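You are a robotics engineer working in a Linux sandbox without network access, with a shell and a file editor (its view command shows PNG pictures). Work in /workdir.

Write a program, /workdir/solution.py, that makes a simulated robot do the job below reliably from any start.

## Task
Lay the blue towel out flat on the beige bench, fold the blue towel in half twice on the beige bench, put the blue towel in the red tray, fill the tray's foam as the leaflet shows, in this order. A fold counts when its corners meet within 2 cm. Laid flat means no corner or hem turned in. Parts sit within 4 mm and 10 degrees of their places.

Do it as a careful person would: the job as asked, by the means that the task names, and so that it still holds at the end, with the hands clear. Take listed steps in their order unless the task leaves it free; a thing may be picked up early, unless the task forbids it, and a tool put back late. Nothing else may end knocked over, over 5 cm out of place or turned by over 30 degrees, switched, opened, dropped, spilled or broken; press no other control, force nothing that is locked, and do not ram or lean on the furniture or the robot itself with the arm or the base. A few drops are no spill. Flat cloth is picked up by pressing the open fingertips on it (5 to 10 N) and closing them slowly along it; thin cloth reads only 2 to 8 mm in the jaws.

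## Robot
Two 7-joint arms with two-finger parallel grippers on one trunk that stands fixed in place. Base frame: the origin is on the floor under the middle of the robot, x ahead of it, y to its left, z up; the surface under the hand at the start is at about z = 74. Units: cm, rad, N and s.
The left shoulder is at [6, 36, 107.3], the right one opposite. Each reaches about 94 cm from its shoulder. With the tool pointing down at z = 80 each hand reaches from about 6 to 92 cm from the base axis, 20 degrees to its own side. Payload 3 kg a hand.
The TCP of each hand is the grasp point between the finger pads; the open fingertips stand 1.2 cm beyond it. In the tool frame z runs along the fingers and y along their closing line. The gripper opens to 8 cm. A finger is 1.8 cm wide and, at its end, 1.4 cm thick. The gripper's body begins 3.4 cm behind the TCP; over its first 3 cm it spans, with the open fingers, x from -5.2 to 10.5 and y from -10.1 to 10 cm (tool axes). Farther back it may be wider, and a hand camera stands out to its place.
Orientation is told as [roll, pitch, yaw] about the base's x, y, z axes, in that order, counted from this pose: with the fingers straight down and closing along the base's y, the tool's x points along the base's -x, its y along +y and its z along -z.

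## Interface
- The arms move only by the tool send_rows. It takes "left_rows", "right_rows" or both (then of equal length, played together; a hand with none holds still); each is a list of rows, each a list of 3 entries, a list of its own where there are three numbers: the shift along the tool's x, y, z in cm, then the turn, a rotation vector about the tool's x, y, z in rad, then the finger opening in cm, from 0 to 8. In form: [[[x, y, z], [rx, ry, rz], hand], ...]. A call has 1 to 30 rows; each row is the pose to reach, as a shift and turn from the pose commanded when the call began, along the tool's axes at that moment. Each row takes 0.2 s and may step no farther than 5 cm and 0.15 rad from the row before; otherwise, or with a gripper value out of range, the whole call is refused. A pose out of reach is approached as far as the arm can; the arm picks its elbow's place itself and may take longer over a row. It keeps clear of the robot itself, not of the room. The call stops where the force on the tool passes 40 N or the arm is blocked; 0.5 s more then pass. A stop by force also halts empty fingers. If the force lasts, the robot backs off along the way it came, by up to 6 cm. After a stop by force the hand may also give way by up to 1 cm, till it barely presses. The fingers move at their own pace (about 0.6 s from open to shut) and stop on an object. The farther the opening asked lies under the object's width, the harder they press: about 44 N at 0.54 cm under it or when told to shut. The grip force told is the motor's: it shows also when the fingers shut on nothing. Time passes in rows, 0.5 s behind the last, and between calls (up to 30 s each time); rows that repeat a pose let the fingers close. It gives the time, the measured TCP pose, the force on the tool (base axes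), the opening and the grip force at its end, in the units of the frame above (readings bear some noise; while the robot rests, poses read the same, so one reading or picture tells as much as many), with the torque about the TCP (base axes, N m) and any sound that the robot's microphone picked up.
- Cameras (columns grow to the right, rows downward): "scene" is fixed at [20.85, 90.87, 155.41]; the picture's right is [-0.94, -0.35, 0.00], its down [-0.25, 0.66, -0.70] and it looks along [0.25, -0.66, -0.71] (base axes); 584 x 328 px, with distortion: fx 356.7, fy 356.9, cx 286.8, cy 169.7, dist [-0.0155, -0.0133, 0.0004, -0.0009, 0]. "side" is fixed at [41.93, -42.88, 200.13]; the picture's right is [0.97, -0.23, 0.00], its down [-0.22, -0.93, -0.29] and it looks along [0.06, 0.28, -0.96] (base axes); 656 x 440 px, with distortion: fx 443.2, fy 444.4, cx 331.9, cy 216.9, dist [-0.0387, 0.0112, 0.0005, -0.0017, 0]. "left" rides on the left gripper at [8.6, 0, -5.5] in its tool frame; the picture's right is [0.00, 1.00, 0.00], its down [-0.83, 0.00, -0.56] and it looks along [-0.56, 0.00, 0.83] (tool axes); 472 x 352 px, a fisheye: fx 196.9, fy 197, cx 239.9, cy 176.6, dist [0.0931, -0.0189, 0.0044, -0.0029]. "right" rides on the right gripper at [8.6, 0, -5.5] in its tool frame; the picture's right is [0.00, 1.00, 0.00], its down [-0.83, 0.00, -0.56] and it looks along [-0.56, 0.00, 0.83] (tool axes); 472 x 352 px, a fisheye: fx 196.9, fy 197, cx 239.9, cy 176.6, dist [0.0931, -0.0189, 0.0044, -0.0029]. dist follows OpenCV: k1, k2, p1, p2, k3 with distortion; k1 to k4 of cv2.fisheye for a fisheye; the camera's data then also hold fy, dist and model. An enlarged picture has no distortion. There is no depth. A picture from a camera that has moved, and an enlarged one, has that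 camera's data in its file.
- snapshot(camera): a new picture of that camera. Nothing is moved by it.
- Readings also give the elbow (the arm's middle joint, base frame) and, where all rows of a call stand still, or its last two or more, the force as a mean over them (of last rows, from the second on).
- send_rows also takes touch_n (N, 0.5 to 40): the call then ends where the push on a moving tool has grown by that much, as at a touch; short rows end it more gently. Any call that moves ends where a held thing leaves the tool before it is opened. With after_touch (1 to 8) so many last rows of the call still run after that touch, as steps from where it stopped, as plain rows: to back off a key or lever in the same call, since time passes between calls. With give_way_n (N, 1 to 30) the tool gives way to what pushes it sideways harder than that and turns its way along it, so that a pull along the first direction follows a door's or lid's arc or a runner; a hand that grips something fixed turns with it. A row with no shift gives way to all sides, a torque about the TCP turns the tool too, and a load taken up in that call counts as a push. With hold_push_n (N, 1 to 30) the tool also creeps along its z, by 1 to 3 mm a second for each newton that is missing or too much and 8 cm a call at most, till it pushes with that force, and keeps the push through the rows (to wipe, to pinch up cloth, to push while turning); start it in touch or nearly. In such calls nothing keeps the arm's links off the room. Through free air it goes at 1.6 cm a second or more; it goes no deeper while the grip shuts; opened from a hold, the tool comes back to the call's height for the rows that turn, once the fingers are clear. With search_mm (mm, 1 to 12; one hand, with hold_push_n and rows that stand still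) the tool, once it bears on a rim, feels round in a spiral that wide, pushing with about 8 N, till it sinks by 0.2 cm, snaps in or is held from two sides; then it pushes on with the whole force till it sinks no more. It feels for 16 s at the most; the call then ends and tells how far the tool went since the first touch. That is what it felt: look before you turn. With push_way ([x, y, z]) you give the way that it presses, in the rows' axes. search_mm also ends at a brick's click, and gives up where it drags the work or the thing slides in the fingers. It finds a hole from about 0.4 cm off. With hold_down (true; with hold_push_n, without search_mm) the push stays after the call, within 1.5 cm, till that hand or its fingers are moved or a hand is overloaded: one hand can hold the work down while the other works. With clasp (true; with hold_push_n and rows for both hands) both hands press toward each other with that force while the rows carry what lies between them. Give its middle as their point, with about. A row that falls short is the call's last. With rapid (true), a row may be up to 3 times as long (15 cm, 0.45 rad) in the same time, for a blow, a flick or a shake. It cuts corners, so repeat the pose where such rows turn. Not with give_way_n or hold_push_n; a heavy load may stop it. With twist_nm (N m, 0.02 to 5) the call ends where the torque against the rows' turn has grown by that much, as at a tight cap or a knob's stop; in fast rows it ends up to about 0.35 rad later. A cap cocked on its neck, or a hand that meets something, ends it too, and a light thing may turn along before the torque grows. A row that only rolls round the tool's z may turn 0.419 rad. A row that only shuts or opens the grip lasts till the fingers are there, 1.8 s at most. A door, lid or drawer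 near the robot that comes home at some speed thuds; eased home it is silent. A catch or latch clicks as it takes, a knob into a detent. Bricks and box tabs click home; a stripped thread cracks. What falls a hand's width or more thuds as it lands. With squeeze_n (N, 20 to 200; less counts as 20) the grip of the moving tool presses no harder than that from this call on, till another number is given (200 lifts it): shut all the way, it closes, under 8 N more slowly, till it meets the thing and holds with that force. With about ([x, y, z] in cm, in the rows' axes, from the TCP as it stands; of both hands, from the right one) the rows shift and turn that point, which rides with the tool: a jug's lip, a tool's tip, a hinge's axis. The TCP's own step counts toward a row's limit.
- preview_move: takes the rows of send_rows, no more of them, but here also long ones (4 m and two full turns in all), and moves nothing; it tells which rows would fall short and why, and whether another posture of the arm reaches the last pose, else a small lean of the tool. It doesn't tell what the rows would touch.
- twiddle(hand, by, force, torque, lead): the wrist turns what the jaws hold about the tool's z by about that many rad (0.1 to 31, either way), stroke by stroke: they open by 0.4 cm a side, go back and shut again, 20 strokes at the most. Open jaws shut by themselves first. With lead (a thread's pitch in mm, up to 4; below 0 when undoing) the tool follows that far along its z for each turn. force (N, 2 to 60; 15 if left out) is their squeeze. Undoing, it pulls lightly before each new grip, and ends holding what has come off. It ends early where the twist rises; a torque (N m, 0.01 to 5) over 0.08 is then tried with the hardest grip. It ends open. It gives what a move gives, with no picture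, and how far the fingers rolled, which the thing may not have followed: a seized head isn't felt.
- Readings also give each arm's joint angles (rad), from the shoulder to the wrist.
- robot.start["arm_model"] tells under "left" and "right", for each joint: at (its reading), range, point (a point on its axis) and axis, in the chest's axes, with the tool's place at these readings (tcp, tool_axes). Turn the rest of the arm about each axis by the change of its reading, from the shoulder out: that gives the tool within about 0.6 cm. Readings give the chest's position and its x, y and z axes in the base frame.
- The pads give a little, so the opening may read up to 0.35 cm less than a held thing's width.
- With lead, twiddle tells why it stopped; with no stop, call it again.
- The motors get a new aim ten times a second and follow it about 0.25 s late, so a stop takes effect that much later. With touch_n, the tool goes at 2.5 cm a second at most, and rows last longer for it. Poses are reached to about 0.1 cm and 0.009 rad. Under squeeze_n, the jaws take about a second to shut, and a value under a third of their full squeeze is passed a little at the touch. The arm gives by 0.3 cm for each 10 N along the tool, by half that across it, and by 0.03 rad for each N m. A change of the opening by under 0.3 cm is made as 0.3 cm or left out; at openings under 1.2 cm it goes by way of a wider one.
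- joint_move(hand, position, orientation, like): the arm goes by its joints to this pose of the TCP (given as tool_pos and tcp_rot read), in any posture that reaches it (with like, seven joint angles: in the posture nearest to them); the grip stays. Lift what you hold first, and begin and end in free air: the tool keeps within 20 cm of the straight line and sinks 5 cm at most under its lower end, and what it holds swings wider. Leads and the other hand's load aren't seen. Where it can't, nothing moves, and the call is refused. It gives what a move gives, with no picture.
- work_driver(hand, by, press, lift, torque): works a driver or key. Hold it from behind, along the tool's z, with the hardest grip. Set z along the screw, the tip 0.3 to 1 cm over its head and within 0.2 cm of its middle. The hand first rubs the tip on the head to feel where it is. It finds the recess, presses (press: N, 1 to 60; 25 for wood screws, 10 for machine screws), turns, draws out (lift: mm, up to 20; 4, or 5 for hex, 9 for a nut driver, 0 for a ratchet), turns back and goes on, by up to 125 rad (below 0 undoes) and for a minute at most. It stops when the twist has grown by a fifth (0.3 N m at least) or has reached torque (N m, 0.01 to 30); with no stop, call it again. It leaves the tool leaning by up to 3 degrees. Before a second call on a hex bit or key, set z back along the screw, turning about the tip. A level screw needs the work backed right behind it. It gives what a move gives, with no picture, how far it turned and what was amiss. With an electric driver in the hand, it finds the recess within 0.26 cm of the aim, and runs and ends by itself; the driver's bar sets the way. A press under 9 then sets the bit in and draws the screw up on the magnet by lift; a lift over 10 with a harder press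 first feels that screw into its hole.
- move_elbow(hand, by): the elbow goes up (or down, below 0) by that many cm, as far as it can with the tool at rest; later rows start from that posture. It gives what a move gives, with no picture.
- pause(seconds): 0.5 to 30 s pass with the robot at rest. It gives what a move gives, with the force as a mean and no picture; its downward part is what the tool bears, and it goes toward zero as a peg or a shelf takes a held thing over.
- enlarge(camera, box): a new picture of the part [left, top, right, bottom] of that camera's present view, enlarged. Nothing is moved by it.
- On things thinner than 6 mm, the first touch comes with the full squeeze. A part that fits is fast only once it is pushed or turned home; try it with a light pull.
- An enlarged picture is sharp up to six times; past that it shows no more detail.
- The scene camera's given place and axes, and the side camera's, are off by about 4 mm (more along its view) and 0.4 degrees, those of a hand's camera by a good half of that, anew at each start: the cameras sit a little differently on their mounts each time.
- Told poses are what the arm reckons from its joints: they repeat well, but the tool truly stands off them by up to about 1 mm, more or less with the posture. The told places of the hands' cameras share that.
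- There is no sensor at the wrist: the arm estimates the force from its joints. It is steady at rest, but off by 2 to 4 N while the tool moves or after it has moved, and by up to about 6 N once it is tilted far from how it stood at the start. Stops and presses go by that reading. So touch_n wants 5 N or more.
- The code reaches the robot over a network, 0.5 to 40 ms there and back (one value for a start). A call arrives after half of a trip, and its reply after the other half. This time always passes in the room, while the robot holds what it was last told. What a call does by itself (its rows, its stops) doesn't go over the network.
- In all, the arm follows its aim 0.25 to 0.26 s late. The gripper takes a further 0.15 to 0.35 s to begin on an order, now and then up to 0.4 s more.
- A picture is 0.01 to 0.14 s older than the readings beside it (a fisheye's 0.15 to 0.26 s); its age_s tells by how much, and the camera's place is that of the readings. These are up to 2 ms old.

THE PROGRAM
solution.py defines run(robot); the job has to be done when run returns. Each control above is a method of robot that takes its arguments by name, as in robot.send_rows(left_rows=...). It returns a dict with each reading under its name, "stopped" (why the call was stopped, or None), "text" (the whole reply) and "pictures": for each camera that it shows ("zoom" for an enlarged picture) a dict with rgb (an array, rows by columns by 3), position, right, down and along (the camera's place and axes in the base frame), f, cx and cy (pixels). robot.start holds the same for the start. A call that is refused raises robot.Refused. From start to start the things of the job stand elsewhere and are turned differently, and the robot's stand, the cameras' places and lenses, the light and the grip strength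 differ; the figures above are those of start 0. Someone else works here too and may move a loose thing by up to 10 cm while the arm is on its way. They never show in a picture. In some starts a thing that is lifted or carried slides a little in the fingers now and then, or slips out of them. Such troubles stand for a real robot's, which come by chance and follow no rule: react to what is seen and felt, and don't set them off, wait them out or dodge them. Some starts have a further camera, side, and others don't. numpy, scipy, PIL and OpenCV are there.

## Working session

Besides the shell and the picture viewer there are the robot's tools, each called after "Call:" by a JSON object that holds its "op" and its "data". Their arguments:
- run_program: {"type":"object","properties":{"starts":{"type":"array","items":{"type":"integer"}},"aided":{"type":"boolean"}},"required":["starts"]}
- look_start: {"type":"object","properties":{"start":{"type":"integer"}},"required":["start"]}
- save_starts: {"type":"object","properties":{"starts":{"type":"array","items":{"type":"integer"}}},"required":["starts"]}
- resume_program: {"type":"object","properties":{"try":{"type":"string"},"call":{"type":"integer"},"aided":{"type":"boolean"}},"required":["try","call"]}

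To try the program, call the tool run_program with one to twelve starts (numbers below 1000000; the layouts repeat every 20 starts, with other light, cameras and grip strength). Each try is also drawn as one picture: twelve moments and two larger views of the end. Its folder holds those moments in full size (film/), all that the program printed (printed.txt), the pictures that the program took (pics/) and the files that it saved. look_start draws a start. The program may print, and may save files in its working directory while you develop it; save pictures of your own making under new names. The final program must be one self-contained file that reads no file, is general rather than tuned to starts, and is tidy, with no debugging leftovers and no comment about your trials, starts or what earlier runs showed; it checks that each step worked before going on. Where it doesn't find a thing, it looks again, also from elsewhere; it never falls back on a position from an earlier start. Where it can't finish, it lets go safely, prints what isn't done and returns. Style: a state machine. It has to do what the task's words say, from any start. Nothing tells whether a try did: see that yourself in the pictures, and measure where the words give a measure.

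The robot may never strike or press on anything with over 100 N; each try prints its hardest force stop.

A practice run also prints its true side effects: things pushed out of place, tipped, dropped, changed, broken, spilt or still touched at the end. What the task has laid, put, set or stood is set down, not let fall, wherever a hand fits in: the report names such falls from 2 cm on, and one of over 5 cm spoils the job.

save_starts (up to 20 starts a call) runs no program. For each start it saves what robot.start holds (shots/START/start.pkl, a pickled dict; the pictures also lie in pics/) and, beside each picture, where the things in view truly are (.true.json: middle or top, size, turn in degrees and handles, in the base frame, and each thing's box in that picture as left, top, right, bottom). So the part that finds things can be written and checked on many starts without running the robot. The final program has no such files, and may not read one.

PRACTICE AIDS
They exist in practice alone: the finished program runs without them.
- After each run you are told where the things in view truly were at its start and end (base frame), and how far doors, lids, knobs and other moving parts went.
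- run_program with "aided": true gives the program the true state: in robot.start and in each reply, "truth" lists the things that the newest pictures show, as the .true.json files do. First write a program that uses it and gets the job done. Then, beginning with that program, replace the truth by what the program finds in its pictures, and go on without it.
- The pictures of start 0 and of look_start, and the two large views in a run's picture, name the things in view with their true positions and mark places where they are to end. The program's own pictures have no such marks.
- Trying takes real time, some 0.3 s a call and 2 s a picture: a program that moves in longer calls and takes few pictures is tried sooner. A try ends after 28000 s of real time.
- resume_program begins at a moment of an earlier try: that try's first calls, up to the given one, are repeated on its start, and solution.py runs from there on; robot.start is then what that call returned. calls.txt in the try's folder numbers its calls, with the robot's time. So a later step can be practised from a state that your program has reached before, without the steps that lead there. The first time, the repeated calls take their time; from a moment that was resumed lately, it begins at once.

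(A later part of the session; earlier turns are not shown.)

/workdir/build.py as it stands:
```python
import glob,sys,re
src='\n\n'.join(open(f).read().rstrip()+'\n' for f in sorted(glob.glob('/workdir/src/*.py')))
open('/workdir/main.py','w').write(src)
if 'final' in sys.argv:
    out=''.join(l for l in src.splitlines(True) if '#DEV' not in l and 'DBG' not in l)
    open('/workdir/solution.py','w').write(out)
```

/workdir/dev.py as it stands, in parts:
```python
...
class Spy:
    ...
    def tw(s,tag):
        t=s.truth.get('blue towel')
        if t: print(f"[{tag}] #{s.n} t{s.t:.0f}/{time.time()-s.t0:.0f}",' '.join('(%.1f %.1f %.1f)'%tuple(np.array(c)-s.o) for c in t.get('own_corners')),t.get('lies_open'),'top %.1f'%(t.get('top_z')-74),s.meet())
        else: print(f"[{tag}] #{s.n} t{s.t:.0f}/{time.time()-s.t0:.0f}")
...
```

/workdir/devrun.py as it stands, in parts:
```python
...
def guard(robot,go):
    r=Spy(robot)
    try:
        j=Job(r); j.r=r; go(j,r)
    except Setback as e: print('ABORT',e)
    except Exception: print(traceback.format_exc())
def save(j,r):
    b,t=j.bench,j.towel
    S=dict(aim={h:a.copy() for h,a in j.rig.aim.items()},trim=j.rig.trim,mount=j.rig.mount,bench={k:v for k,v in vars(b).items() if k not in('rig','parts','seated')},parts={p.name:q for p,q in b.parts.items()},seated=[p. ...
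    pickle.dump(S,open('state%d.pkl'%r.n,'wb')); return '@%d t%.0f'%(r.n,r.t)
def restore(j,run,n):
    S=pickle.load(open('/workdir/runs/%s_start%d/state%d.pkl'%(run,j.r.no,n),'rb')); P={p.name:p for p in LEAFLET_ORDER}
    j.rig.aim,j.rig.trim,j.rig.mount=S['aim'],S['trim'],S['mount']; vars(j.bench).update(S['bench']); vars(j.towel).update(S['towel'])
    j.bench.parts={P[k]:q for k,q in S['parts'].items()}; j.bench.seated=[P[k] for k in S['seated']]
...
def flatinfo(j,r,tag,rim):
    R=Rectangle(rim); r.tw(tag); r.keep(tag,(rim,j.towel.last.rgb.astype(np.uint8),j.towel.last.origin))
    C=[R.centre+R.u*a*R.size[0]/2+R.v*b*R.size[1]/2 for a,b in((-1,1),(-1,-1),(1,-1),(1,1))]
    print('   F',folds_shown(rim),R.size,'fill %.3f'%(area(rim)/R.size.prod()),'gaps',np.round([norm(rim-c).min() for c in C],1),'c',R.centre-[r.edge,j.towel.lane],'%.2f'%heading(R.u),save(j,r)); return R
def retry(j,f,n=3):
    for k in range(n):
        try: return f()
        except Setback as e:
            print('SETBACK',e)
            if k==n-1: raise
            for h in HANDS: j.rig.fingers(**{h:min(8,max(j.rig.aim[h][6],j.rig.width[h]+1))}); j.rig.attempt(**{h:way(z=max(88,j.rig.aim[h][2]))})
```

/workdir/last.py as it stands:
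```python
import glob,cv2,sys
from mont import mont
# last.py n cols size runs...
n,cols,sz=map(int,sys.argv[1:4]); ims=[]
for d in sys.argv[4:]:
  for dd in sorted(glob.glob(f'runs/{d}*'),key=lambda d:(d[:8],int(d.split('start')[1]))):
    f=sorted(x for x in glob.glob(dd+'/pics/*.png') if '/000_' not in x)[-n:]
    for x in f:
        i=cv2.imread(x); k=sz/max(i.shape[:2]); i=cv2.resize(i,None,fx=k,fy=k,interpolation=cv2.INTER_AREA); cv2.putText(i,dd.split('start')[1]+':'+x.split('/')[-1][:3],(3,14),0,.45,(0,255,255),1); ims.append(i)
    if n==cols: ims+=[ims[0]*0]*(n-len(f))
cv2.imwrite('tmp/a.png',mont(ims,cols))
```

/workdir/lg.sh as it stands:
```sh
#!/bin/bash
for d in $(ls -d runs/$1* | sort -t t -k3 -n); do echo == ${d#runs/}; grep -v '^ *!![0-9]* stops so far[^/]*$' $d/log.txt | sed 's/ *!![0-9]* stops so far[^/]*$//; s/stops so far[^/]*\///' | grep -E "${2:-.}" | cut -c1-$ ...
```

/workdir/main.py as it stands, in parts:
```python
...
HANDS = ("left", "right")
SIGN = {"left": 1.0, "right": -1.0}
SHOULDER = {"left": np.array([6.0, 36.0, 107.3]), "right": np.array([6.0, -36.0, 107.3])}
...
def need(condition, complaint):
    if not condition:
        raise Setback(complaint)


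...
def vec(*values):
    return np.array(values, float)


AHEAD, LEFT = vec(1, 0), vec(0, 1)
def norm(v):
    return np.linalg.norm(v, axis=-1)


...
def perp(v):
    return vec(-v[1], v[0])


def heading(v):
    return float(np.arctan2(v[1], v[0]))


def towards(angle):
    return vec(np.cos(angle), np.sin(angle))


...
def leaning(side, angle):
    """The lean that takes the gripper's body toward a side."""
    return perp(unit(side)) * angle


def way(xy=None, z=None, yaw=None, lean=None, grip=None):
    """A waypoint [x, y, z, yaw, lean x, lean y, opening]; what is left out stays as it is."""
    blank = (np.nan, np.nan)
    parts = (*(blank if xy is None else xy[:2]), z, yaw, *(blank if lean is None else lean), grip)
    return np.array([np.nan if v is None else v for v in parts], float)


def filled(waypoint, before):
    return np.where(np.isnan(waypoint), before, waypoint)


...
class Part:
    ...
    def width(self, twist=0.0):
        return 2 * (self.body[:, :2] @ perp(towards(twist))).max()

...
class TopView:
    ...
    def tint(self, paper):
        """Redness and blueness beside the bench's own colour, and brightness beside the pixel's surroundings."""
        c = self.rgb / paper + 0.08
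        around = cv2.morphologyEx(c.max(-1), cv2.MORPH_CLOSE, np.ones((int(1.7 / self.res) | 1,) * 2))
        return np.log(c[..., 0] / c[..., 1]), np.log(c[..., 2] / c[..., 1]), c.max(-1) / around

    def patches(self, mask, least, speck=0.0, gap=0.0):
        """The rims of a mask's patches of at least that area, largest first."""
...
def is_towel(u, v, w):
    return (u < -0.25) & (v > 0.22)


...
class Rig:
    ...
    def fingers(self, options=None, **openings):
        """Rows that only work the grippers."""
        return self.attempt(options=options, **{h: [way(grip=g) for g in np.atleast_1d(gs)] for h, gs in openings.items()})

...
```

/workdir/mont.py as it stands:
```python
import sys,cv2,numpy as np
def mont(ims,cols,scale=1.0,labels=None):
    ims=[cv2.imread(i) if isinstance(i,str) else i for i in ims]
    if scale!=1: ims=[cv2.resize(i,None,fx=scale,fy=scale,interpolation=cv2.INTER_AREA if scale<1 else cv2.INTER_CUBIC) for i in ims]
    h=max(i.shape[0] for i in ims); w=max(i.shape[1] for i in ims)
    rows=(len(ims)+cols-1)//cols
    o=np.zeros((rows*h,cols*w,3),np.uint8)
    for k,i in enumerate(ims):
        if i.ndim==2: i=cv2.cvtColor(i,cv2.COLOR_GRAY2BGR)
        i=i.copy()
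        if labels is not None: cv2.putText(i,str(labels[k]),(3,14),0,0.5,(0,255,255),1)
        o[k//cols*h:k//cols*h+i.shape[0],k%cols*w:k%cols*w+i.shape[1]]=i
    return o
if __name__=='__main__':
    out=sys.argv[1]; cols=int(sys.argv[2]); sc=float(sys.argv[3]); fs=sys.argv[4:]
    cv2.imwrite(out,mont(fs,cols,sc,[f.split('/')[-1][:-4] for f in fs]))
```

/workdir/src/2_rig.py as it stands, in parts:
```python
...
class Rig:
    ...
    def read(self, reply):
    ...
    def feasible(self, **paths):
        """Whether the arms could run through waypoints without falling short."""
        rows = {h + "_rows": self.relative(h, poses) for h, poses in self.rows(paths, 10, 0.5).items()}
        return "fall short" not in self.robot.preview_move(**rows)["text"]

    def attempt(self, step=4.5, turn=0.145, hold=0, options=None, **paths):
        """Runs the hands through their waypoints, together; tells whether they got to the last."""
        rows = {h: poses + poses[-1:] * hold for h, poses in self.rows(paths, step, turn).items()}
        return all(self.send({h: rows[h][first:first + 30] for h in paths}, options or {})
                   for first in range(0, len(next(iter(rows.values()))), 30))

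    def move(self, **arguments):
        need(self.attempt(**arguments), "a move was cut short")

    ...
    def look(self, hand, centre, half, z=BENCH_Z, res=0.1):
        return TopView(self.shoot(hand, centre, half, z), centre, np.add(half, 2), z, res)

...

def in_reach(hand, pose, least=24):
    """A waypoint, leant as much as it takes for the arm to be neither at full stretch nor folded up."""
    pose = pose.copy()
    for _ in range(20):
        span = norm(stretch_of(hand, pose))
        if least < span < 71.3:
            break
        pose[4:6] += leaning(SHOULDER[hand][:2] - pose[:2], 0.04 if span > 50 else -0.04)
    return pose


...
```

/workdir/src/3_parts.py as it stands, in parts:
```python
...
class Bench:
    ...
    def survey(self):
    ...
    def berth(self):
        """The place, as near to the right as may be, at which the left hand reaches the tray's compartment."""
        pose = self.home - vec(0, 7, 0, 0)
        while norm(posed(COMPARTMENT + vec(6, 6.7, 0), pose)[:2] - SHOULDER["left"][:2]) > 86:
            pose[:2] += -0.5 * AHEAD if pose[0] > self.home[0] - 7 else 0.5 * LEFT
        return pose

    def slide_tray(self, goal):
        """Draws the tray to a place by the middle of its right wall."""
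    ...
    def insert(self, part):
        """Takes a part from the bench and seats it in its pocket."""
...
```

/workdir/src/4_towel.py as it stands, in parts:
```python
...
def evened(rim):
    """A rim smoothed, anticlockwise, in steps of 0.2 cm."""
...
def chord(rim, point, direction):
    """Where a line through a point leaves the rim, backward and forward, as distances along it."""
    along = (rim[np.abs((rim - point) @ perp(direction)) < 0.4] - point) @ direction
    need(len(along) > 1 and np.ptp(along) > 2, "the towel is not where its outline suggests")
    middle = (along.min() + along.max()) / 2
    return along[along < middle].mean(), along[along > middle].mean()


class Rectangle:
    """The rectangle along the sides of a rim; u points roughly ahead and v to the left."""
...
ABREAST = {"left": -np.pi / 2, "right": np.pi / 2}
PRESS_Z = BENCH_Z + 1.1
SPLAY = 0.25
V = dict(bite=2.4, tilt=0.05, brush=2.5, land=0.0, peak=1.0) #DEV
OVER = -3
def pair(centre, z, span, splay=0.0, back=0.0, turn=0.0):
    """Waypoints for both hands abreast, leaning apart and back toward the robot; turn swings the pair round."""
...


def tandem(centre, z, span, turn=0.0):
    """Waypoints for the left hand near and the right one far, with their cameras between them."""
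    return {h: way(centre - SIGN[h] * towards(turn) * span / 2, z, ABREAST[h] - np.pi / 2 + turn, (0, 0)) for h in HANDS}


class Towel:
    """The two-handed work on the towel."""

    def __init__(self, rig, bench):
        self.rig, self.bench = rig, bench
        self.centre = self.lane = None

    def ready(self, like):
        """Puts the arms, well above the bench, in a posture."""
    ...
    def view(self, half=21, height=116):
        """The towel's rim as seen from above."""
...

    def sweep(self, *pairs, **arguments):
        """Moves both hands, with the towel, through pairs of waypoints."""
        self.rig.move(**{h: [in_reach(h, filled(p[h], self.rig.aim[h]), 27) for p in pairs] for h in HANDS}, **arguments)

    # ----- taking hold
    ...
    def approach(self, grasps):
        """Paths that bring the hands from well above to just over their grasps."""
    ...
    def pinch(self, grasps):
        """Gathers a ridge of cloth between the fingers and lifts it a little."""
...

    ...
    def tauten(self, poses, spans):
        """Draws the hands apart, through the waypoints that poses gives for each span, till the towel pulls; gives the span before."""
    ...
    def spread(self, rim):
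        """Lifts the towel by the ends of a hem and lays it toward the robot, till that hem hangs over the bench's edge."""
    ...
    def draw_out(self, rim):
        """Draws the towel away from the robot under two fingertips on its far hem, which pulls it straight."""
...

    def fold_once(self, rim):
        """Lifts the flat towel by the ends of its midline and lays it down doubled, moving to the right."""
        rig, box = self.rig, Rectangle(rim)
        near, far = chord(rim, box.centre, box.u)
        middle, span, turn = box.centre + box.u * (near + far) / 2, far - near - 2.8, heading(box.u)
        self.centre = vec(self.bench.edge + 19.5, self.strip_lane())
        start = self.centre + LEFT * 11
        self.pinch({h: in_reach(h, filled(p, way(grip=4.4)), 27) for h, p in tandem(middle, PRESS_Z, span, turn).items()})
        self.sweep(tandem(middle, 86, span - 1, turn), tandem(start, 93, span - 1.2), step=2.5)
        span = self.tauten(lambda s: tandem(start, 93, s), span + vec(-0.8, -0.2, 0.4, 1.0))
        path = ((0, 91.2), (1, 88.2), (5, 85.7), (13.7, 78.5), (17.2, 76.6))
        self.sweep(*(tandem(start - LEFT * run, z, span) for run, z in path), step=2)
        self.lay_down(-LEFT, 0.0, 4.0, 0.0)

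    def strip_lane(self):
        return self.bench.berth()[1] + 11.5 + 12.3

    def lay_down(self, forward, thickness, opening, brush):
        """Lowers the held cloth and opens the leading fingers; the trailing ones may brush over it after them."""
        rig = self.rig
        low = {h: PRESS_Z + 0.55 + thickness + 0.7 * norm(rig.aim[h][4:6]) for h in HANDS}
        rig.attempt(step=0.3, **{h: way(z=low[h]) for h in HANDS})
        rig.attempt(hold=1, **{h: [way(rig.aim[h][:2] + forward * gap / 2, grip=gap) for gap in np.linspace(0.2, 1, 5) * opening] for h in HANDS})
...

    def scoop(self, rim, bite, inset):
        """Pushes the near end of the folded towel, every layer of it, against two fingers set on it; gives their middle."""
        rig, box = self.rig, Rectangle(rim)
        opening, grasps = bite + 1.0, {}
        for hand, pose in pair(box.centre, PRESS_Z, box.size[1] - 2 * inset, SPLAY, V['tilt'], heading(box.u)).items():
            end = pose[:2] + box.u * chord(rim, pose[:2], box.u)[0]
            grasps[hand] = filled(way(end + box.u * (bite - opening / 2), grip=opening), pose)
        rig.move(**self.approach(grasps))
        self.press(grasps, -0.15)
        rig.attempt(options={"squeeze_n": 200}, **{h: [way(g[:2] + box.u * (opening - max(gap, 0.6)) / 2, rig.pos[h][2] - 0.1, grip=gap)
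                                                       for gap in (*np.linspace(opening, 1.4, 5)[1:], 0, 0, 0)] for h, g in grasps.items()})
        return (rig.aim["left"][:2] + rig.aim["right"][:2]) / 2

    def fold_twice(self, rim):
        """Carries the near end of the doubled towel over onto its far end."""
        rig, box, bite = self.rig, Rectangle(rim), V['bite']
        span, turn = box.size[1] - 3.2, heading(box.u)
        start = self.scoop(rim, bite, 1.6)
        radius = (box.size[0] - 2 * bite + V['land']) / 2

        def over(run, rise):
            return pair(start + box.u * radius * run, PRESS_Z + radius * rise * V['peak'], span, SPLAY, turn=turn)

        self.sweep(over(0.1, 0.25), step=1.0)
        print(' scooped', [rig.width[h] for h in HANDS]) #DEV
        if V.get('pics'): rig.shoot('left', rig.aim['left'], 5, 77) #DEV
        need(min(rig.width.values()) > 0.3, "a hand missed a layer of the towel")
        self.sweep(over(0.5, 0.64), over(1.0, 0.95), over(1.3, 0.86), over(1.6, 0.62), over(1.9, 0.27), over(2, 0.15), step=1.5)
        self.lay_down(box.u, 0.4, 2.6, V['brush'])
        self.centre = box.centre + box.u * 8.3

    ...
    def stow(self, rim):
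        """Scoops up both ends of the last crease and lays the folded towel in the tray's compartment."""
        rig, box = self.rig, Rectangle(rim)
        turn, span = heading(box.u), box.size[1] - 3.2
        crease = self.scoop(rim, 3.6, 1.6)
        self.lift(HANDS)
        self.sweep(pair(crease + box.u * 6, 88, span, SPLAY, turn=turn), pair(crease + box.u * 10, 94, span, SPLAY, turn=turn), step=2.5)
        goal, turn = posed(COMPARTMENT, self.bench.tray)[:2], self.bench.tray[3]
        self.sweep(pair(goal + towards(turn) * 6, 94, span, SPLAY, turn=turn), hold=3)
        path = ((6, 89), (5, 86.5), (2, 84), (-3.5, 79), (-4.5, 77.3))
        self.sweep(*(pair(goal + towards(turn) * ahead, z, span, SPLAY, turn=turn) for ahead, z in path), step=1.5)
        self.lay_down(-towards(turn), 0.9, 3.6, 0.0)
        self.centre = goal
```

```bash
cd /workdir && python - <<'E'
s=open('src/2_rig.py').read()
s=s.replace('''def in_reach(hand, pose, least=24):
    """A waypoint, leant as much as it takes for the arm to be neither at full stretch nor folded up."""
    pose = pose.copy()
''','''def in_reach(hand, pose, least=24, homeward=None):
    """A waypoint, leant as much as it takes for the arm to be neither at full stretch nor folded up."""
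    pose, homeward = pose.copy(), SHOULDER[hand][:2] - pose[:2] if homeward is None else homeward
''').replace('''leaning(SHOULDER[hand][:2] - pose[:2], 0.04 if span > 50 else -0.04)''','''leaning(homeward, 0.04 if span > 50 else -0.04)''')
open('src/2_rig.py','w').write(s)
s=open('src/4_towel.py').read()
a=s.index('def tandem'); b=s.index('class Towel:')
s=s[:a]+'''def tandem(near, centre, z, span, turn=0.0):
    """Waypoints for one hand near and the other far, with their cameras between them."""
    out = {h: towards(turn) * (-1 if h == near else 1) for h in HANDS}
    return {h: way(centre + out[h] * span / 2, z, turn + 2 * ABREAST[h] * (h == near), (0, 0)) for h in HANDS}


'''+s[b:]
a=s.index('    def fold_once'); b=s.index('    def strip_lane')
s=s[:a]+'''    def fold_once(self, rim):
        """Lifts the flat towel by the ends of its midline and lays it down doubled, moving to the right."""
        rig, box = self.rig, Rectangle(rim)
        first, last = chord(rim, box.centre, box.u)
        middle, span, turn = box.centre + box.u * (first + last) / 2, last - first - 2.8, heading(box.u)
        goal = vec(self.bench.edge + 19.5, self.strip_lane())
        start = goal + LEFT * 11
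        path = ((0, 91.2), (1, 88.2), (5, 85.7), (13.7, 78.5), (17.2, 76.6))
        for near in HANDS if goal[1] > -10 else HANDS[::-1]:
            grasps = {h: in_reach(h, filled(p, way(grip=4.4)), 27, -box.u) for h, p in tandem(near, middle, PRESS_Z, span, turn).items()}
            laying = self.reachable(*(tandem(near, start - LEFT * run, z, span) for run, z in (*path[::2], (21, 77))))
            if rig.feasible(**{h: over + laying[h] for h, over in self.approach(grasps).items()}):
                break
            print('not', near, rig.preview[:300]) #DEV
        self.pinch(grasps)
        self.sweep(tandem(near, middle, 86, span - 1, turn), tandem(near, start, 93, span - 1.2), step=2.5)
        span = self.tauten(lambda s: tandem(near, start, 93, s), span + vec(-0.8, -0.2, 0.4, 1.0))
        self.sweep(*(tandem(near, start - LEFT * run, z, span) for run, z in path), step=2)
        self.lay_down(-LEFT, 0.0, 4.0, 0.0)
        self.centre = goal

'''+s[b:]
s=s.replace('''    def sweep(self, *pairs, **arguments):
        """Moves both hands, with the towel, through pairs of waypoints."""
        self.rig.move(**{h: [in_reach(h, filled(p[h], self.rig.aim[h]), 27) for p in pairs] for h in HANDS}, **arguments)
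''','''    def reachable(self, *pairs):
        return {h: [in_reach(h, filled(p[h], self.rig.aim[h]), 27) for p in pairs] for h in HANDS}

    def sweep(self, *pairs, **arguments):
        """Moves both hands, with the towel, through pairs of waypoints."""
        self.rig.move(**self.reachable(*pairs), **arguments)
''')
a=s.index('    def scoop'); b=s.index('    def fold_twice')
s=s[:a]+'''    def scoop(self, hand, hem, inward, bite, thickness, splay):
        """Pushes an edge of the folded towel, every layer of it, against a finger set on it, with the other finger."""
        rig, opening = self.rig, bite + 1.0

        def pose(gap, depth):
            tilt = V['tilt'] * thickness / (gap + 1.4)
            z = PRESS_Z + 0.3 + 0.7 * splay + thickness - tilt * gap / 2 - depth
            lean = leaning(SIGN[hand] * perp(inward), splay) + leaning(-inward, tilt)
            return way(hem + inward * (bite - gap / 2), z, ABREAST[hand] + heading(inward), lean, gap)

        rig.move(**{hand: [*self.approach({hand: pose(opening, 0)})[hand][1:], pose(opening, -0.7)]})
        rig.attempt(step=0.25, hold=1, **{hand: pose(opening, V['depth'])})
        print('  press', round(rig.pos[hand][2], 2), round(rig.force[hand][2]), end='') #DEV
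        rig.attempt(options={"squeeze_n": 200}, **{hand: [filled(way(grip=gap * (gap > 1)), pose(max(gap, 0.7), V['depth']))
                                                          for gap in (*np.linspace(opening, 1.4, 6)[1:], 0, 0, 0)]})
        print(' shut', round(rig.pos[hand][2], 2), round(rig.force[hand][2]), rig.width[hand], end='') #DEV

    def take_end(self, rim, bite, thickness):
        """Takes the near end of the folded towel by its corners, one hand after the other; gives the middle between the hands."""
        rig, box = self.rig, Rectangle(rim)
        corners = pair(box.centre, 88, box.size[1] - 3.2, SPLAY, turn=heading(box.u))
        hems = {h: p[:2] + box.u * chord(rim, p[:2], box.u)[0] for h, p in corners.items()}
        rig.move(left=way(hems["left"] + box.v * 4, 100, corners["left"][3], (0, 0)),
                 right=filled(way(hems["right"] - box.v * 10), corners["right"]))
        self.scoop("left", hems["left"], box.u, bite, thickness, 0.0)
        rig.move(left=[way(z=PRESS_Z + 1.2 + thickness), way(lean=corners["left"][4:6] * 1.2)])
        print(' up', rig.width['left']) #DEV
        self.scoop("right", hems["right"], box.u, bite, thickness * V['rt'], SPLAY)
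        return (rig.aim["left"][:2] + rig.aim["right"][:2]) / 2

'''+s[b:]
s=s.replace("start = self.scoop(rim, bite, 1.6)","start = self.take_end(rim, bite, 0.24)").replace("crease = self.scoop(rim, 3.6, 1.6)","crease = self.take_end(rim, 3.6, 0.5)")
s=s.replace("V = dict(bite=2.4, tilt=0.05,","V = dict(bite=2.4, tilt=1.05, depth=0.5, rt=1.0,")
s=s.replace('''need(min(rig.width.values()) > 0.3, "a hand missed a layer of the towel")''','''need(min(rig.width.values()) > 0.12, "a hand missed the towel")''')
open('src/4_towel.py','w').write(s)
s=open('src/2_rig.py').read()
s=s.replace('''        return "fall short" not in self.robot.preview_move(**rows)["text"]''','''        self.preview = self.robot.preview_move(**rows)["text"]
        return "fall short" not in self.preview''')
open('src/2_rig.py','w').write(s)
E
python build.py; cat > solution.py <<'E'
import sys
sys.path.insert(0,'/workdir')
from devrun import *
def run(robot): guard(robot,go)
def go(j,r):
    t=j.towel; rig=j.rig; restore(j,'049',{153:72,158:106}[r.no]); main.V['pics']=1
    v=rig.look('right',t.centre,21,74.2); rim=evened(v.patches(is_towel(*v.tint(j.bench.paper['right'])),30)[0])
    t.fold_twice(rim); rim=t.view(13,105); flatinfo(j,r,'fold2',rim)
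E
```

```text
(no output)
```

Call:
{"op": "resume_program", "data": {"try": "049_start153", "call": 72, "aided": true}}

```text
start 153: the program ran to its end; ended at 161 s after 21 calls; force stops 1, the hardest at 40 N; side effects: none; picture: runs/050_start153/film.png
truly, at the start (base frame, cm): blue towel middle [61.5, -11.7, 75.9], its own corners [[65.2, -10.1, 74.1], [70.9, -15.6, 75.6], [65.6, -23.0, 75.1], [52.7, -3.4, 74.1]], 31% lying open; beige bench top [59.7, -7.0, 74.0], turned -90.0 degrees; red tray top [63.0, -39.0, 74.4], turned -90.0 degrees; grease tin middle [50.2, 22.5, 75.8], turned 7.0 degrees; oil bottle middle [42.0, 32.1, 78.3], turned -12.0 degrees; threadlock bottle middle [61.6, 21.7, 77.5], turned 20.0 degrees; bit case middle [49.5, 34.5, 76.1], turned -66.0 degrees; earplug case middle [62.0, 33.5, 76.0], turned 24.0 degrees; air coupling middle [41.5, 38.9, 76.1], turned 105.0 degrees; leaflet middle [75.8, 31.4, 88.3], turned -94.0 degrees; red tray middle [56.5, -39.0, 75.5], turned -90.0 degrees
truly, at the end (base frame, cm): blue towel middle [63.6, -11.5, 74.4], its own corners [[72.0, -3.9, 74.2], [72.0, -4.3, 74.1], [69.9, -3.5, 74.6], [71.3, -3.4, 75.2]], 27% lying open; beige bench top [59.7, -7.0, 74.0], turned -90.0 degrees; red tray top [63.0, -46.4, 74.4], turned -90.0 degrees; grease tin middle [50.2, 22.5, 75.8], turned 7.0 degrees; oil bottle middle [42.0, 32.1, 78.3], turned -12.0 degrees; threadlock bottle middle [61.6, 21.7, 77.5], turned 20.0 degrees; bit case middle [49.5, 34.5, 76.1], turned -66.0 degrees; earplug case middle [62.0, 33.5, 76.0], turned 24.0 degrees; air coupling middle [41.5, 38.9, 76.1], turned 105.0 degrees; leaflet middle [75.8, 31.4, 88.3], turned -94.0 degrees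; red tray middle [56.5, -46.3, 75.5], turned -90.0 degrees
```

```bash
cd /workdir; ./lg.sh 050 | cut -c1-220; python last.py 3 3 450 050
```

```text
== 050_start153
  press 75.37 8 shut 75.52 11 0.75 up 0.32
  press 75.57 12  !!9 stopped in row 3 (right hand):  limit at 40 N
 shut 75.59 1 2.16 scooped [0.3, 0.21]
[fold2] #19 t161/138 (36.0 23.6 0.2) (36.0 23.2 0.1) (34.0 24.0 0.6) (35.3 24.1 1.2) 0.27 top 1.7 MEET 2.2
   F 2 [16.8  16.79] fill 0.998 gaps [0.  0.3 0.4 0.4] c [27.53  3.88] 0.01 @19 t161
```

View /workdir/tmp/a.png

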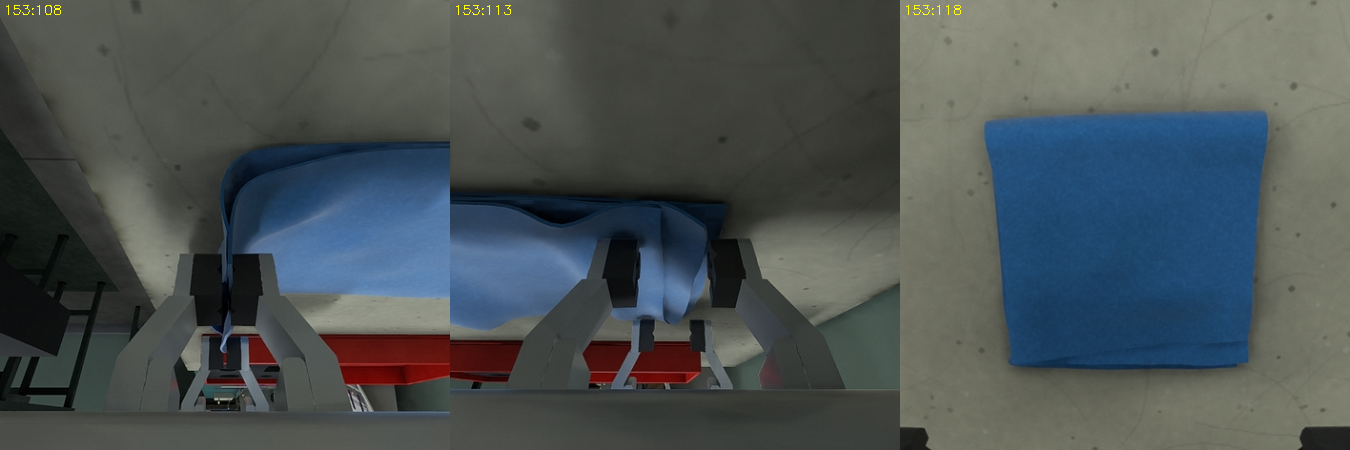

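```bash
cd /workdir && python - <<'E'
s=open('src/4_towel.py').read()
s=s.replace("land=0.0","land=1.2")
s=s.replace('''            z = PRESS_Z + 0.3 + 0.7 * splay + thickness - tilt * gap / 2 - depth
''','''            z = PRESS_Z + 0.3 + 1.2 * splay + thickness - tilt * gap / 2 - depth
''')
s=s.replace('''rig.width[hand], end='') #DEV

    def take_end''','''rig.width[hand], end='') #DEV
        rig.fingers(**{hand: 0})

    def take_end''')
open('src/4_towel.py','w').write(s)
E
python build.py; cat > solution.py <<'E'
import sys
sys.path.insert(0,'/workdir')
from devrun import *
def run(robot): guard(robot,go)
def go(j,r):
    main.V['pics']=1
    j.survey(); retry(j,j.clear); retry(j,j.make_room); t=j.towel; b=j.bench
    rim=t.view(); r.tw('heap'); print(save(j,r)); t.spread(rim); rim=t.view(); flatinfo(j,r,'laid',rim); t.draw_out(rim); rim=t.view(); flatinfo(j,r,'flat',rim)
    t.fold_once(rim); rim=t.view(); flatinfo(j,r,'fold1',rim)
    t.fold_twice(rim); rim=t.view(13,105); flatinfo(j,r,'fold2',rim)
    if norm(b.berth()-b.tray)>1.5: b.slide_tray(b.berth()); rim=t.view(13,105); flatinfo(j,r,'berth',rim)
    t.stow(rim); rim=t.view(13,105); flatinfo(j,r,'stowed',rim)
E
```

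```text
(no output)
```

Call:
{"op": "run_program", "data": {"starts": [173,193,171,178,164,179,172,165], "aided": true}}

```text
start 173: the program ran to its end; ended at 231 s after 124 calls; force stops 1, the hardest at 40 N; side effects: none; picture: runs/051_start173/film.png
truly, at the start (base frame, cm): blue towel middle [61.5, -11.6, 75.9], its own corners [[65.2, -10.1, 74.1], [70.9, -15.6, 75.6], [65.6, -23.0, 75.1], [52.7, -3.4, 74.1]], 31% lying open; beige bench top [59.7, -7.0, 74.0], turned -90.0 degrees; red tray top [63.0, -39.0, 74.4], turned -90.0 degrees; grease tin middle [50.2, 22.5, 75.8], turned 7.0 degrees; oil bottle middle [42.0, 32.1, 78.3], turned -12.0 degrees; threadlock bottle middle [61.6, 21.7, 77.5], turned 20.0 degrees; bit case middle [49.5, 34.5, 76.1], turned -66.0 degrees; earplug case middle [62.0, 33.6, 76.0], turned 24.0 degrees; air coupling middle [41.5, 38.9, 76.1], turned 105.0 degrees; red tray middle [56.5, -39.0, 75.5], turned -90.0 degrees; leaflet middle [75.8, 31.4, 88.3], turned -94.0 degrees
truly, at the end (base frame, cm): blue towel middle [55.6, -36.0, 75.4], its own corners [[61.6, -28.0, 74.5], [61.1, -30.2, 74.5], [61.8, -27.4, 74.5], [61.3, -29.8, 75.6]], 25% lying open; beige bench top [59.7, -7.0, 74.0], turned -90.0 degrees; red tray top [56.1, -35.6, 74.4], turned -90.0 degrees; grease tin middle [50.2, 22.5, 75.8], turned 7.0 degrees; oil bottle middle [42.0, 32.1, 78.3], turned -12.0 degrees; threadlock bottle middle [61.6, 21.7, 77.5], turned 20.0 degrees; bit case middle [49.5, 34.5, 76.1], turned -66.0 degrees; earplug case middle [62.0, 33.6, 76.0], turned 24.0 degrees; air coupling middle [41.5, 38.9, 76.1], turned 105.0 degrees; red tray middle [49.6, -35.6, 75.5], turned -90.0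 degrees; leaflet middle [75.8, 31.4, 88.3], turned -94.0 degrees

start 193: the program ran to its end; ended at 231 s after 126 calls; force stops 0; side effects: none; picture: runs/051_start193/film.png
truly, at the start (base frame, cm): blue towel middle [61.5, -11.7, 75.9], its own corners [[65.2, -10.1, 74.1], [70.9, -15.6, 75.6], [65.6, -23.0, 75.1], [52.7, -3.4, 74.1]], 31% lying open; beige bench top [59.7, -7.0, 74.0], turned -90.0 degrees; red tray top [63.0, -39.0, 74.4], turned -90.0 degrees; grease tin middle [50.2, 22.5, 75.8], turned 7.0 degrees; oil bottle middle [42.0, 32.1, 78.3], turned -12.0 degrees; threadlock bottle middle [61.6, 21.7, 77.5], turned 20.0 degrees; bit case middle [49.5, 34.5, 76.1], turned -66.0 degrees; earplug case middle [62.0, 33.5, 76.0], turned 24.0 degrees; air coupling middle [41.5, 38.9, 76.1], turned 105.0 degrees; leaflet middle [75.8, 31.4, 88.3], turned -94.0 degrees; red tray middle [56.5, -39.0, 75.5], turned -90.0 degrees
truly, at the end (base frame, cm): blue towel middle [55.5, -35.7, 75.4], its own corners [[62.3, -29.8, 74.5], [60.4, -28.9, 74.5], [64.5, -27.9, 74.9], [64.2, -28.1, 74.7]], 25% lying open; beige bench top [59.7, -7.0, 74.0], turned -90.0 degrees; red tray top [56.2, -35.8, 74.4], turned -90.0 degrees; grease tin middle [50.2, 22.5, 75.8], turned 7.0 degrees; oil bottle middle [42.0, 32.1, 78.3], turned -12.0 degrees; threadlock bottle middle [61.6, 21.7, 77.5], turned 20.0 degrees; bit case middle [49.5, 34.5, 76.1], turned -66.0 degrees; earplug case middle [62.0, 33.5, 76.0], turned 24.0 degrees; air coupling middle [41.5, 38.9, 76.1], turned 105.0 degrees; red tray middle [49.7, -35.8, 75.5], turned -90.0 degrees; leaflet middle [75.8, 31.4, 88.3], turned -94.0 degrees

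start 171: the program ran to its end; ended at 253 s after 137 calls; force stops 1, the hardest at 40 N; side effects: none; picture: runs/051_start171/film.png
truly, at the start (base frame, cm): blue towel middle [54.0, -8.9, 76.1], its own corners [[58.1, -9.2, 74.1], [62.0, -15.4, 75.5], [52.7, -20.8, 74.1], [46.8, 2.0, 74.1]], 31% lying open; beige bench top [54.7, -7.0, 74.0], turned -90.0 degrees; red tray top [58.0, -39.0, 74.4], turned -90.0 degrees; grease tin middle [57.8, 27.8, 75.8], turned -38.0 degrees; oil bottle middle [34.1, 21.8, 78.3], turned 126.0 degrees; threadlock bottle middle [33.4, 8.6, 77.5], turned -24.0 degrees; bit case middle [34.1, 37.1, 76.1], turned -61.0 degrees; earplug case middle [43.2, 28.3, 76.0], turned -23.0 degrees; air coupling middle [44.8, 21.2, 76.1], turned 3.0 degrees; red tray middle [51.5, -39.0, 75.5], turned -90.0 degrees; leaflet middle [71.4, 31.5, 88.3], turned -90.0 degrees
truly, at the end (base frame, cm): blue towel middle [51.1, -38.9, 75.4], its own corners [[56.6, -31.9, 74.8], [54.9, -32.4, 74.5], [57.8, -31.0, 75.0], [58.7, -32.9, 74.5]], 24% lying open; beige bench top [54.7, -7.0, 74.0], turned -90.0 degrees; red tray top [51.2, -39.2, 74.4], turned -90.0 degrees; grease tin middle [57.8, 27.8, 75.8], turned -38.0 degrees; oil bottle middle [34.1, 21.8, 78.3], turned 126.0 degrees; threadlock bottle middle [55.1, 18.1, 77.5], turned -20.0 degrees; bit case middle [34.1, 37.1, 76.1], turned -61.0 degrees; earplug case middle [43.2, 28.3, 76.0], turned -23.0 degrees; air coupling middle [44.8, 21.2, 76.1], turned 3.0 degrees; red tray middle [44.7, -39.2, 75.5], turned -90.0 degrees

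start 178: the program ran to its end; ended at 206 s after 107 calls; force stops 0; side effects: none; picture: runs/051_start178/film.png
truly, at the start (base frame, cm): blue towel middle [56.2, 10.2, 75.9], its own corners [[58.0, 13.7, 74.1], [65.6, 10.5, 74.1], [64.9, 1.8, 75.0], [44.5, 12.8, 74.1]], 31% lying open; beige bench top [49.7, 13.0, 74.0], turned -90.0 degrees; red tray top [53.0, -19.0, 74.4], turned -90.0 degrees; grease tin middle [40.0, 40.3, 75.8], turned -160.0 degrees; oil bottle middle [32.1, 32.5, 78.3], turned -145.0 degrees; threadlock bottle middle [41.5, 29.6, 77.5], turned -128.0 degrees; bit case middle [37.6, 50.3, 76.1], turned 25.0 degrees; earplug case middle [47.3, 24.6, 76.0], turned 139.0 degrees; air coupling middle [55.1, 56.3, 76.1], turned -89.0 degrees; leaflet middle [66.9, 47.7, 88.3], turned -91.0 degrees; red tray middle [46.5, -19.0, 75.5], turned -90.0 degrees
truly, at the end (base frame, cm): blue towel middle [44.6, -1.6, 74.2], its own corners [[61.4, 6.5, 74.1], [61.6, 5.6, 74.1], [27.9, 6.3, 74.1], [27.9, 6.4, 74.2]], 51% lying open; beige bench top [49.7, 13.0, 74.0], turned -90.0 degrees; red tray top [53.0, -25.9, 74.4], turned -90.0 degrees; grease tin middle [40.0, 40.3, 75.8], turned -160.0 degrees; oil bottle middle [32.4, 63.1, 78.3], turned -173.0 degrees; threadlock bottle middle [50.4, 37.9, 77.5], turned -111.0 degrees; bit case middle [37.6, 50.3, 76.1], turned 25.0 degrees; earplug case middle [47.2, 47.8, 76.0], turned 0.0 degrees; air coupling middle [55.1, 56.3, 76.1], turned -89.0 degrees; red tray middle [46.5, -25.9, 75.5], turned -90.0 degrees

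start 164: the program ran to its end; ended at 297 s after 173 calls; force stops 0; side effects: none; picture: runs/051_start164/film.png
truly, at the start (base frame, cm): blue towel middle [71.4, 5.6, 76.0], its own corners [[73.8, 6.3, 74.1], [79.7, -1.6, 75.3], [75.1, -6.2, 75.9], [62.4, 13.8, 77.1]], 29% lying open; beige bench top [69.8, 3.0, 74.0], turned -90.0 degrees; red tray top [73.0, -29.0, 74.4], turned -90.0 degrees; grease tin middle [65.1, 15.6, 75.8], turned -90.0 degrees; oil bottle middle [50.9, 31.8, 78.3], turned -137.0 degrees; threadlock bottle middle [57.0, 46.1, 77.5], turned 121.0 degrees; bit case middle [68.8, 24.3, 76.1], turned -10.0 degrees; earplug case middle [69.6, 30.0, 76.0], turned -17.0 degrees; air coupling middle [62.7, 37.2, 76.1], turned 115.0 degrees; red tray middle [66.5, -29.0, 75.5], turned -90.0 degrees; leaflet middle [86.0, 40.6, 88.3], turned -89.0 degrees
truly, at the end (base frame, cm): blue towel middle [64.5, -25.8, 75.3], its own corners [[72.1, -16.4, 74.5], [70.2, -20.5, 74.5], [72.7, -17.8, 74.8], [71.9, -16.9, 74.8]], 27% lying open; beige bench top [69.8, 3.0, 74.0], turned -90.0 degrees; red tray top [66.3, -25.5, 74.4], turned -90.0 degrees; grease tin middle [67.4, 48.9, 75.8], turned 131.0 degrees; oil bottle middle [50.9, 31.8, 78.3], turned -137.0 degrees; threadlock bottle middle [57.0, 46.1, 77.5], turned 121.0 degrees; bit case middle [72.4, 39.9, 76.1], turned 0.0 degrees; earplug case middle [69.6, 30.0, 76.0], turned -17.0 degrees; air coupling middle [62.7, 37.2, 76.1], turned 115.0 degrees; red tray middle [59.8, -25.4, 75.5], turned -90.0 degrees; leaflet middle [86.5, 40.8, 88.3], turned -87.0 degrees

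start 179: the program ran to its end; ended at 82 s after 59 calls; force stops 1, the hardest at 43 N; side effects: none; picture: runs/051_start179/film.png
truly, at the start (base frame, cm): blue towel middle [68.7, 7.5, 76.0], its own corners [[73.6, 9.3, 74.1], [78.0, 3.8, 76.2], [71.7, -4.6, 74.1], [58.0, 16.5, 74.2]], 30% lying open; beige bench top [64.8, 3.0, 74.0], turned -90.0 degrees; red tray top [68.0, -29.0, 74.4], turned -90.0 degrees; grease tin middle [66.3, 45.3, 75.8], turned -50.0 degrees; oil bottle middle [53.7, 51.0, 78.3], turned -173.0 degrees; threadlock bottle middle [58.4, 24.5, 77.5], turned 61.0 degrees; bit case middle [66.8, 30.2, 76.1], turned -81.0 degrees; earplug case middle [57.6, 39.5, 76.0], turned 71.0 degrees; air coupling middle [56.4, 19.5, 76.1], turned -114.0 degrees; red tray middle [61.5, -29.0, 75.5], turned -90.0 degrees; leaflet middle [80.8, 37.7, 88.3], turned -91.0 degrees
truly, at the end (base frame, cm): blue towel middle [68.7, 7.5, 76.0], its own corners [[73.6, 9.3, 74.1], [78.0, 3.8, 76.2], [71.8, -4.6, 74.1], [58.0, 16.5, 74.2]], 30% lying open; beige bench top [64.8, 3.0, 74.0], turned -90.0 degrees; red tray top [68.1, -36.0, 74.4], turned -90.0 degrees; grease tin middle [66.3, 45.3, 75.8], turned -50.0 degrees; oil bottle middle [53.7, 51.0, 78.3], turned -173.0 degrees; threadlock bottle middle [54.4, 29.8, 77.5], turned 34.0 degrees; bit case middle [66.8, 30.2, 76.1], turned -81.0 degrees; earplug case middle [57.6, 39.5, 76.0], turned 71.0 degrees; air coupling middle [44.4, 27.9, 76.1], turned 159.0 degrees; leaflet middle [80.8, 37.7, 88.3], turned -91.0 degrees; red tray middle [61.6, -35.9, 75.5], turned -90.0 degrees

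start 172: the program ran to its end; ended at 261 s after 147 calls; force stops 0; side effects: none; picture: runs/051_start172/film.png
truly, at the start (base frame, cm): blue towel middle [63.5, -3.5, 76.1], its own corners [[67.1, -3.1, 74.1], [70.2, -11.8, 75.5], [66.6, -14.6, 74.1], [56.4, 3.5, 74.1]], 29% lying open; beige bench top [64.7, -2.0, 74.0], turned -90.0 degrees; red tray top [68.0, -34.0, 74.4], turned -90.0 degrees; grease tin middle [54.4, 40.2, 75.8], turned 97.0 degrees; oil bottle middle [64.9, 21.8, 78.3], turned -133.0 degrees; threadlock bottle middle [64.4, 31.1, 77.5], turned 169.0 degrees; bit case middle [54.6, 22.9, 76.1], turned -159.0 degrees; earplug case middle [56.0, 15.2, 76.0], turned -138.0 degrees; air coupling middle [63.6, 12.0, 76.1], turned 0.0 degrees; leaflet middle [81.4, 36.5, 88.3], turned -90.0 degrees; red tray middle [61.5, -34.0, 75.5], turned -90.0 degrees
truly, at the end (base frame, cm): blue towel middle [61.1, -31.6, 75.9], its own corners [[70.4, -28.9, 74.6], [65.9, -24.8, 74.9], [69.1, -25.4, 74.6], [70.6, -29.3, 76.9]], 23% lying open; beige bench top [64.7, -2.0, 74.0], turned -90.0 degrees; red tray top [61.0, -30.5, 74.4], turned -90.0 degrees; grease tin middle [54.4, 40.2, 75.8], turned 97.0 degrees; oil bottle middle [64.9, 21.8, 78.3], turned -133.0 degrees; threadlock bottle middle [64.4, 31.1, 77.5], turned 169.0 degrees; bit case middle [54.6, 22.9, 76.1], turned -159.0 degrees; earplug case middle [46.0, 33.3, 76.0], turned -180.0 degrees; air coupling middle [44.2, 23.4, 76.1], turned -69.0 degrees; red tray middle [54.5, -30.5, 75.5], turned -90.0 degrees; leaflet middle [81.4, 36.5, 88.3], turned -90.0 degrees

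start 165: the program ran to its end; ended at 66 s after 48 calls; force stops 0; side effects: none; picture: runs/051_start165/film.png
truly, at the start (base frame, cm): blue towel middle [55.8, -2.3, 76.1], its own corners [[59.2, -0.7, 74.1], [63.4, -9.7, 74.6], [55.9, -14.5, 74.1], [49.2, 9.0, 74.1]], 32% lying open; beige bench top [54.7, -2.0, 74.0], turned -90.0 degrees; red tray top [58.0, -34.0, 74.4], turned -90.0 degrees; grease tin middle [56.5, 39.7, 75.8], turned -161.0 degrees; oil bottle middle [50.9, 11.7, 78.3], turned 170.0 degrees; threadlock bottle middle [56.5, 15.8, 77.5], turned -7.0 degrees; bit case middle [41.1, 40.7, 76.1], turned 52.0 degrees; earplug case middle [44.5, 31.6, 76.0], turned -50.0 degrees; air coupling middle [34.5, 11.9, 76.1], turned -16.0 degrees; leaflet middle [70.4, 35.9, 88.3], turned -93.0 degrees; red tray middle [51.5, -34.0, 75.5], turned -90.0 degrees
truly, at the end (base frame, cm): blue towel middle [55.8, -2.3, 76.1], its own corners [[59.2, -0.7, 74.1], [63.4, -9.7, 74.6], [55.9, -14.5, 74.1], [49.2, 9.0, 74.1]], 32% lying open; beige bench top [54.7, -2.0, 74.0], turned -90.0 degrees; red tray top [58.0, -34.0, 74.4], turned -90.0 degrees; grease tin middle [56.5, 39.7, 75.8], turned -161.0 degrees; oil bottle middle [50.9, 11.7, 78.3], turned 170.0 degrees; threadlock bottle middle [56.5, 15.8, 77.5], turned -7.0 degrees; bit case middle [41.1, 40.7, 76.1], turned 52.0 degrees; earplug case middle [44.5, 31.6, 76.0], turned -50.0 degrees; air coupling middle [34.5, 11.9, 76.1], turned -16.0 degrees; red tray middle [51.5, -34.0, 75.5], turned -90.0 degrees; leaflet middle [70.4, 35.9, 88.3], turned -93.0 degrees
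```

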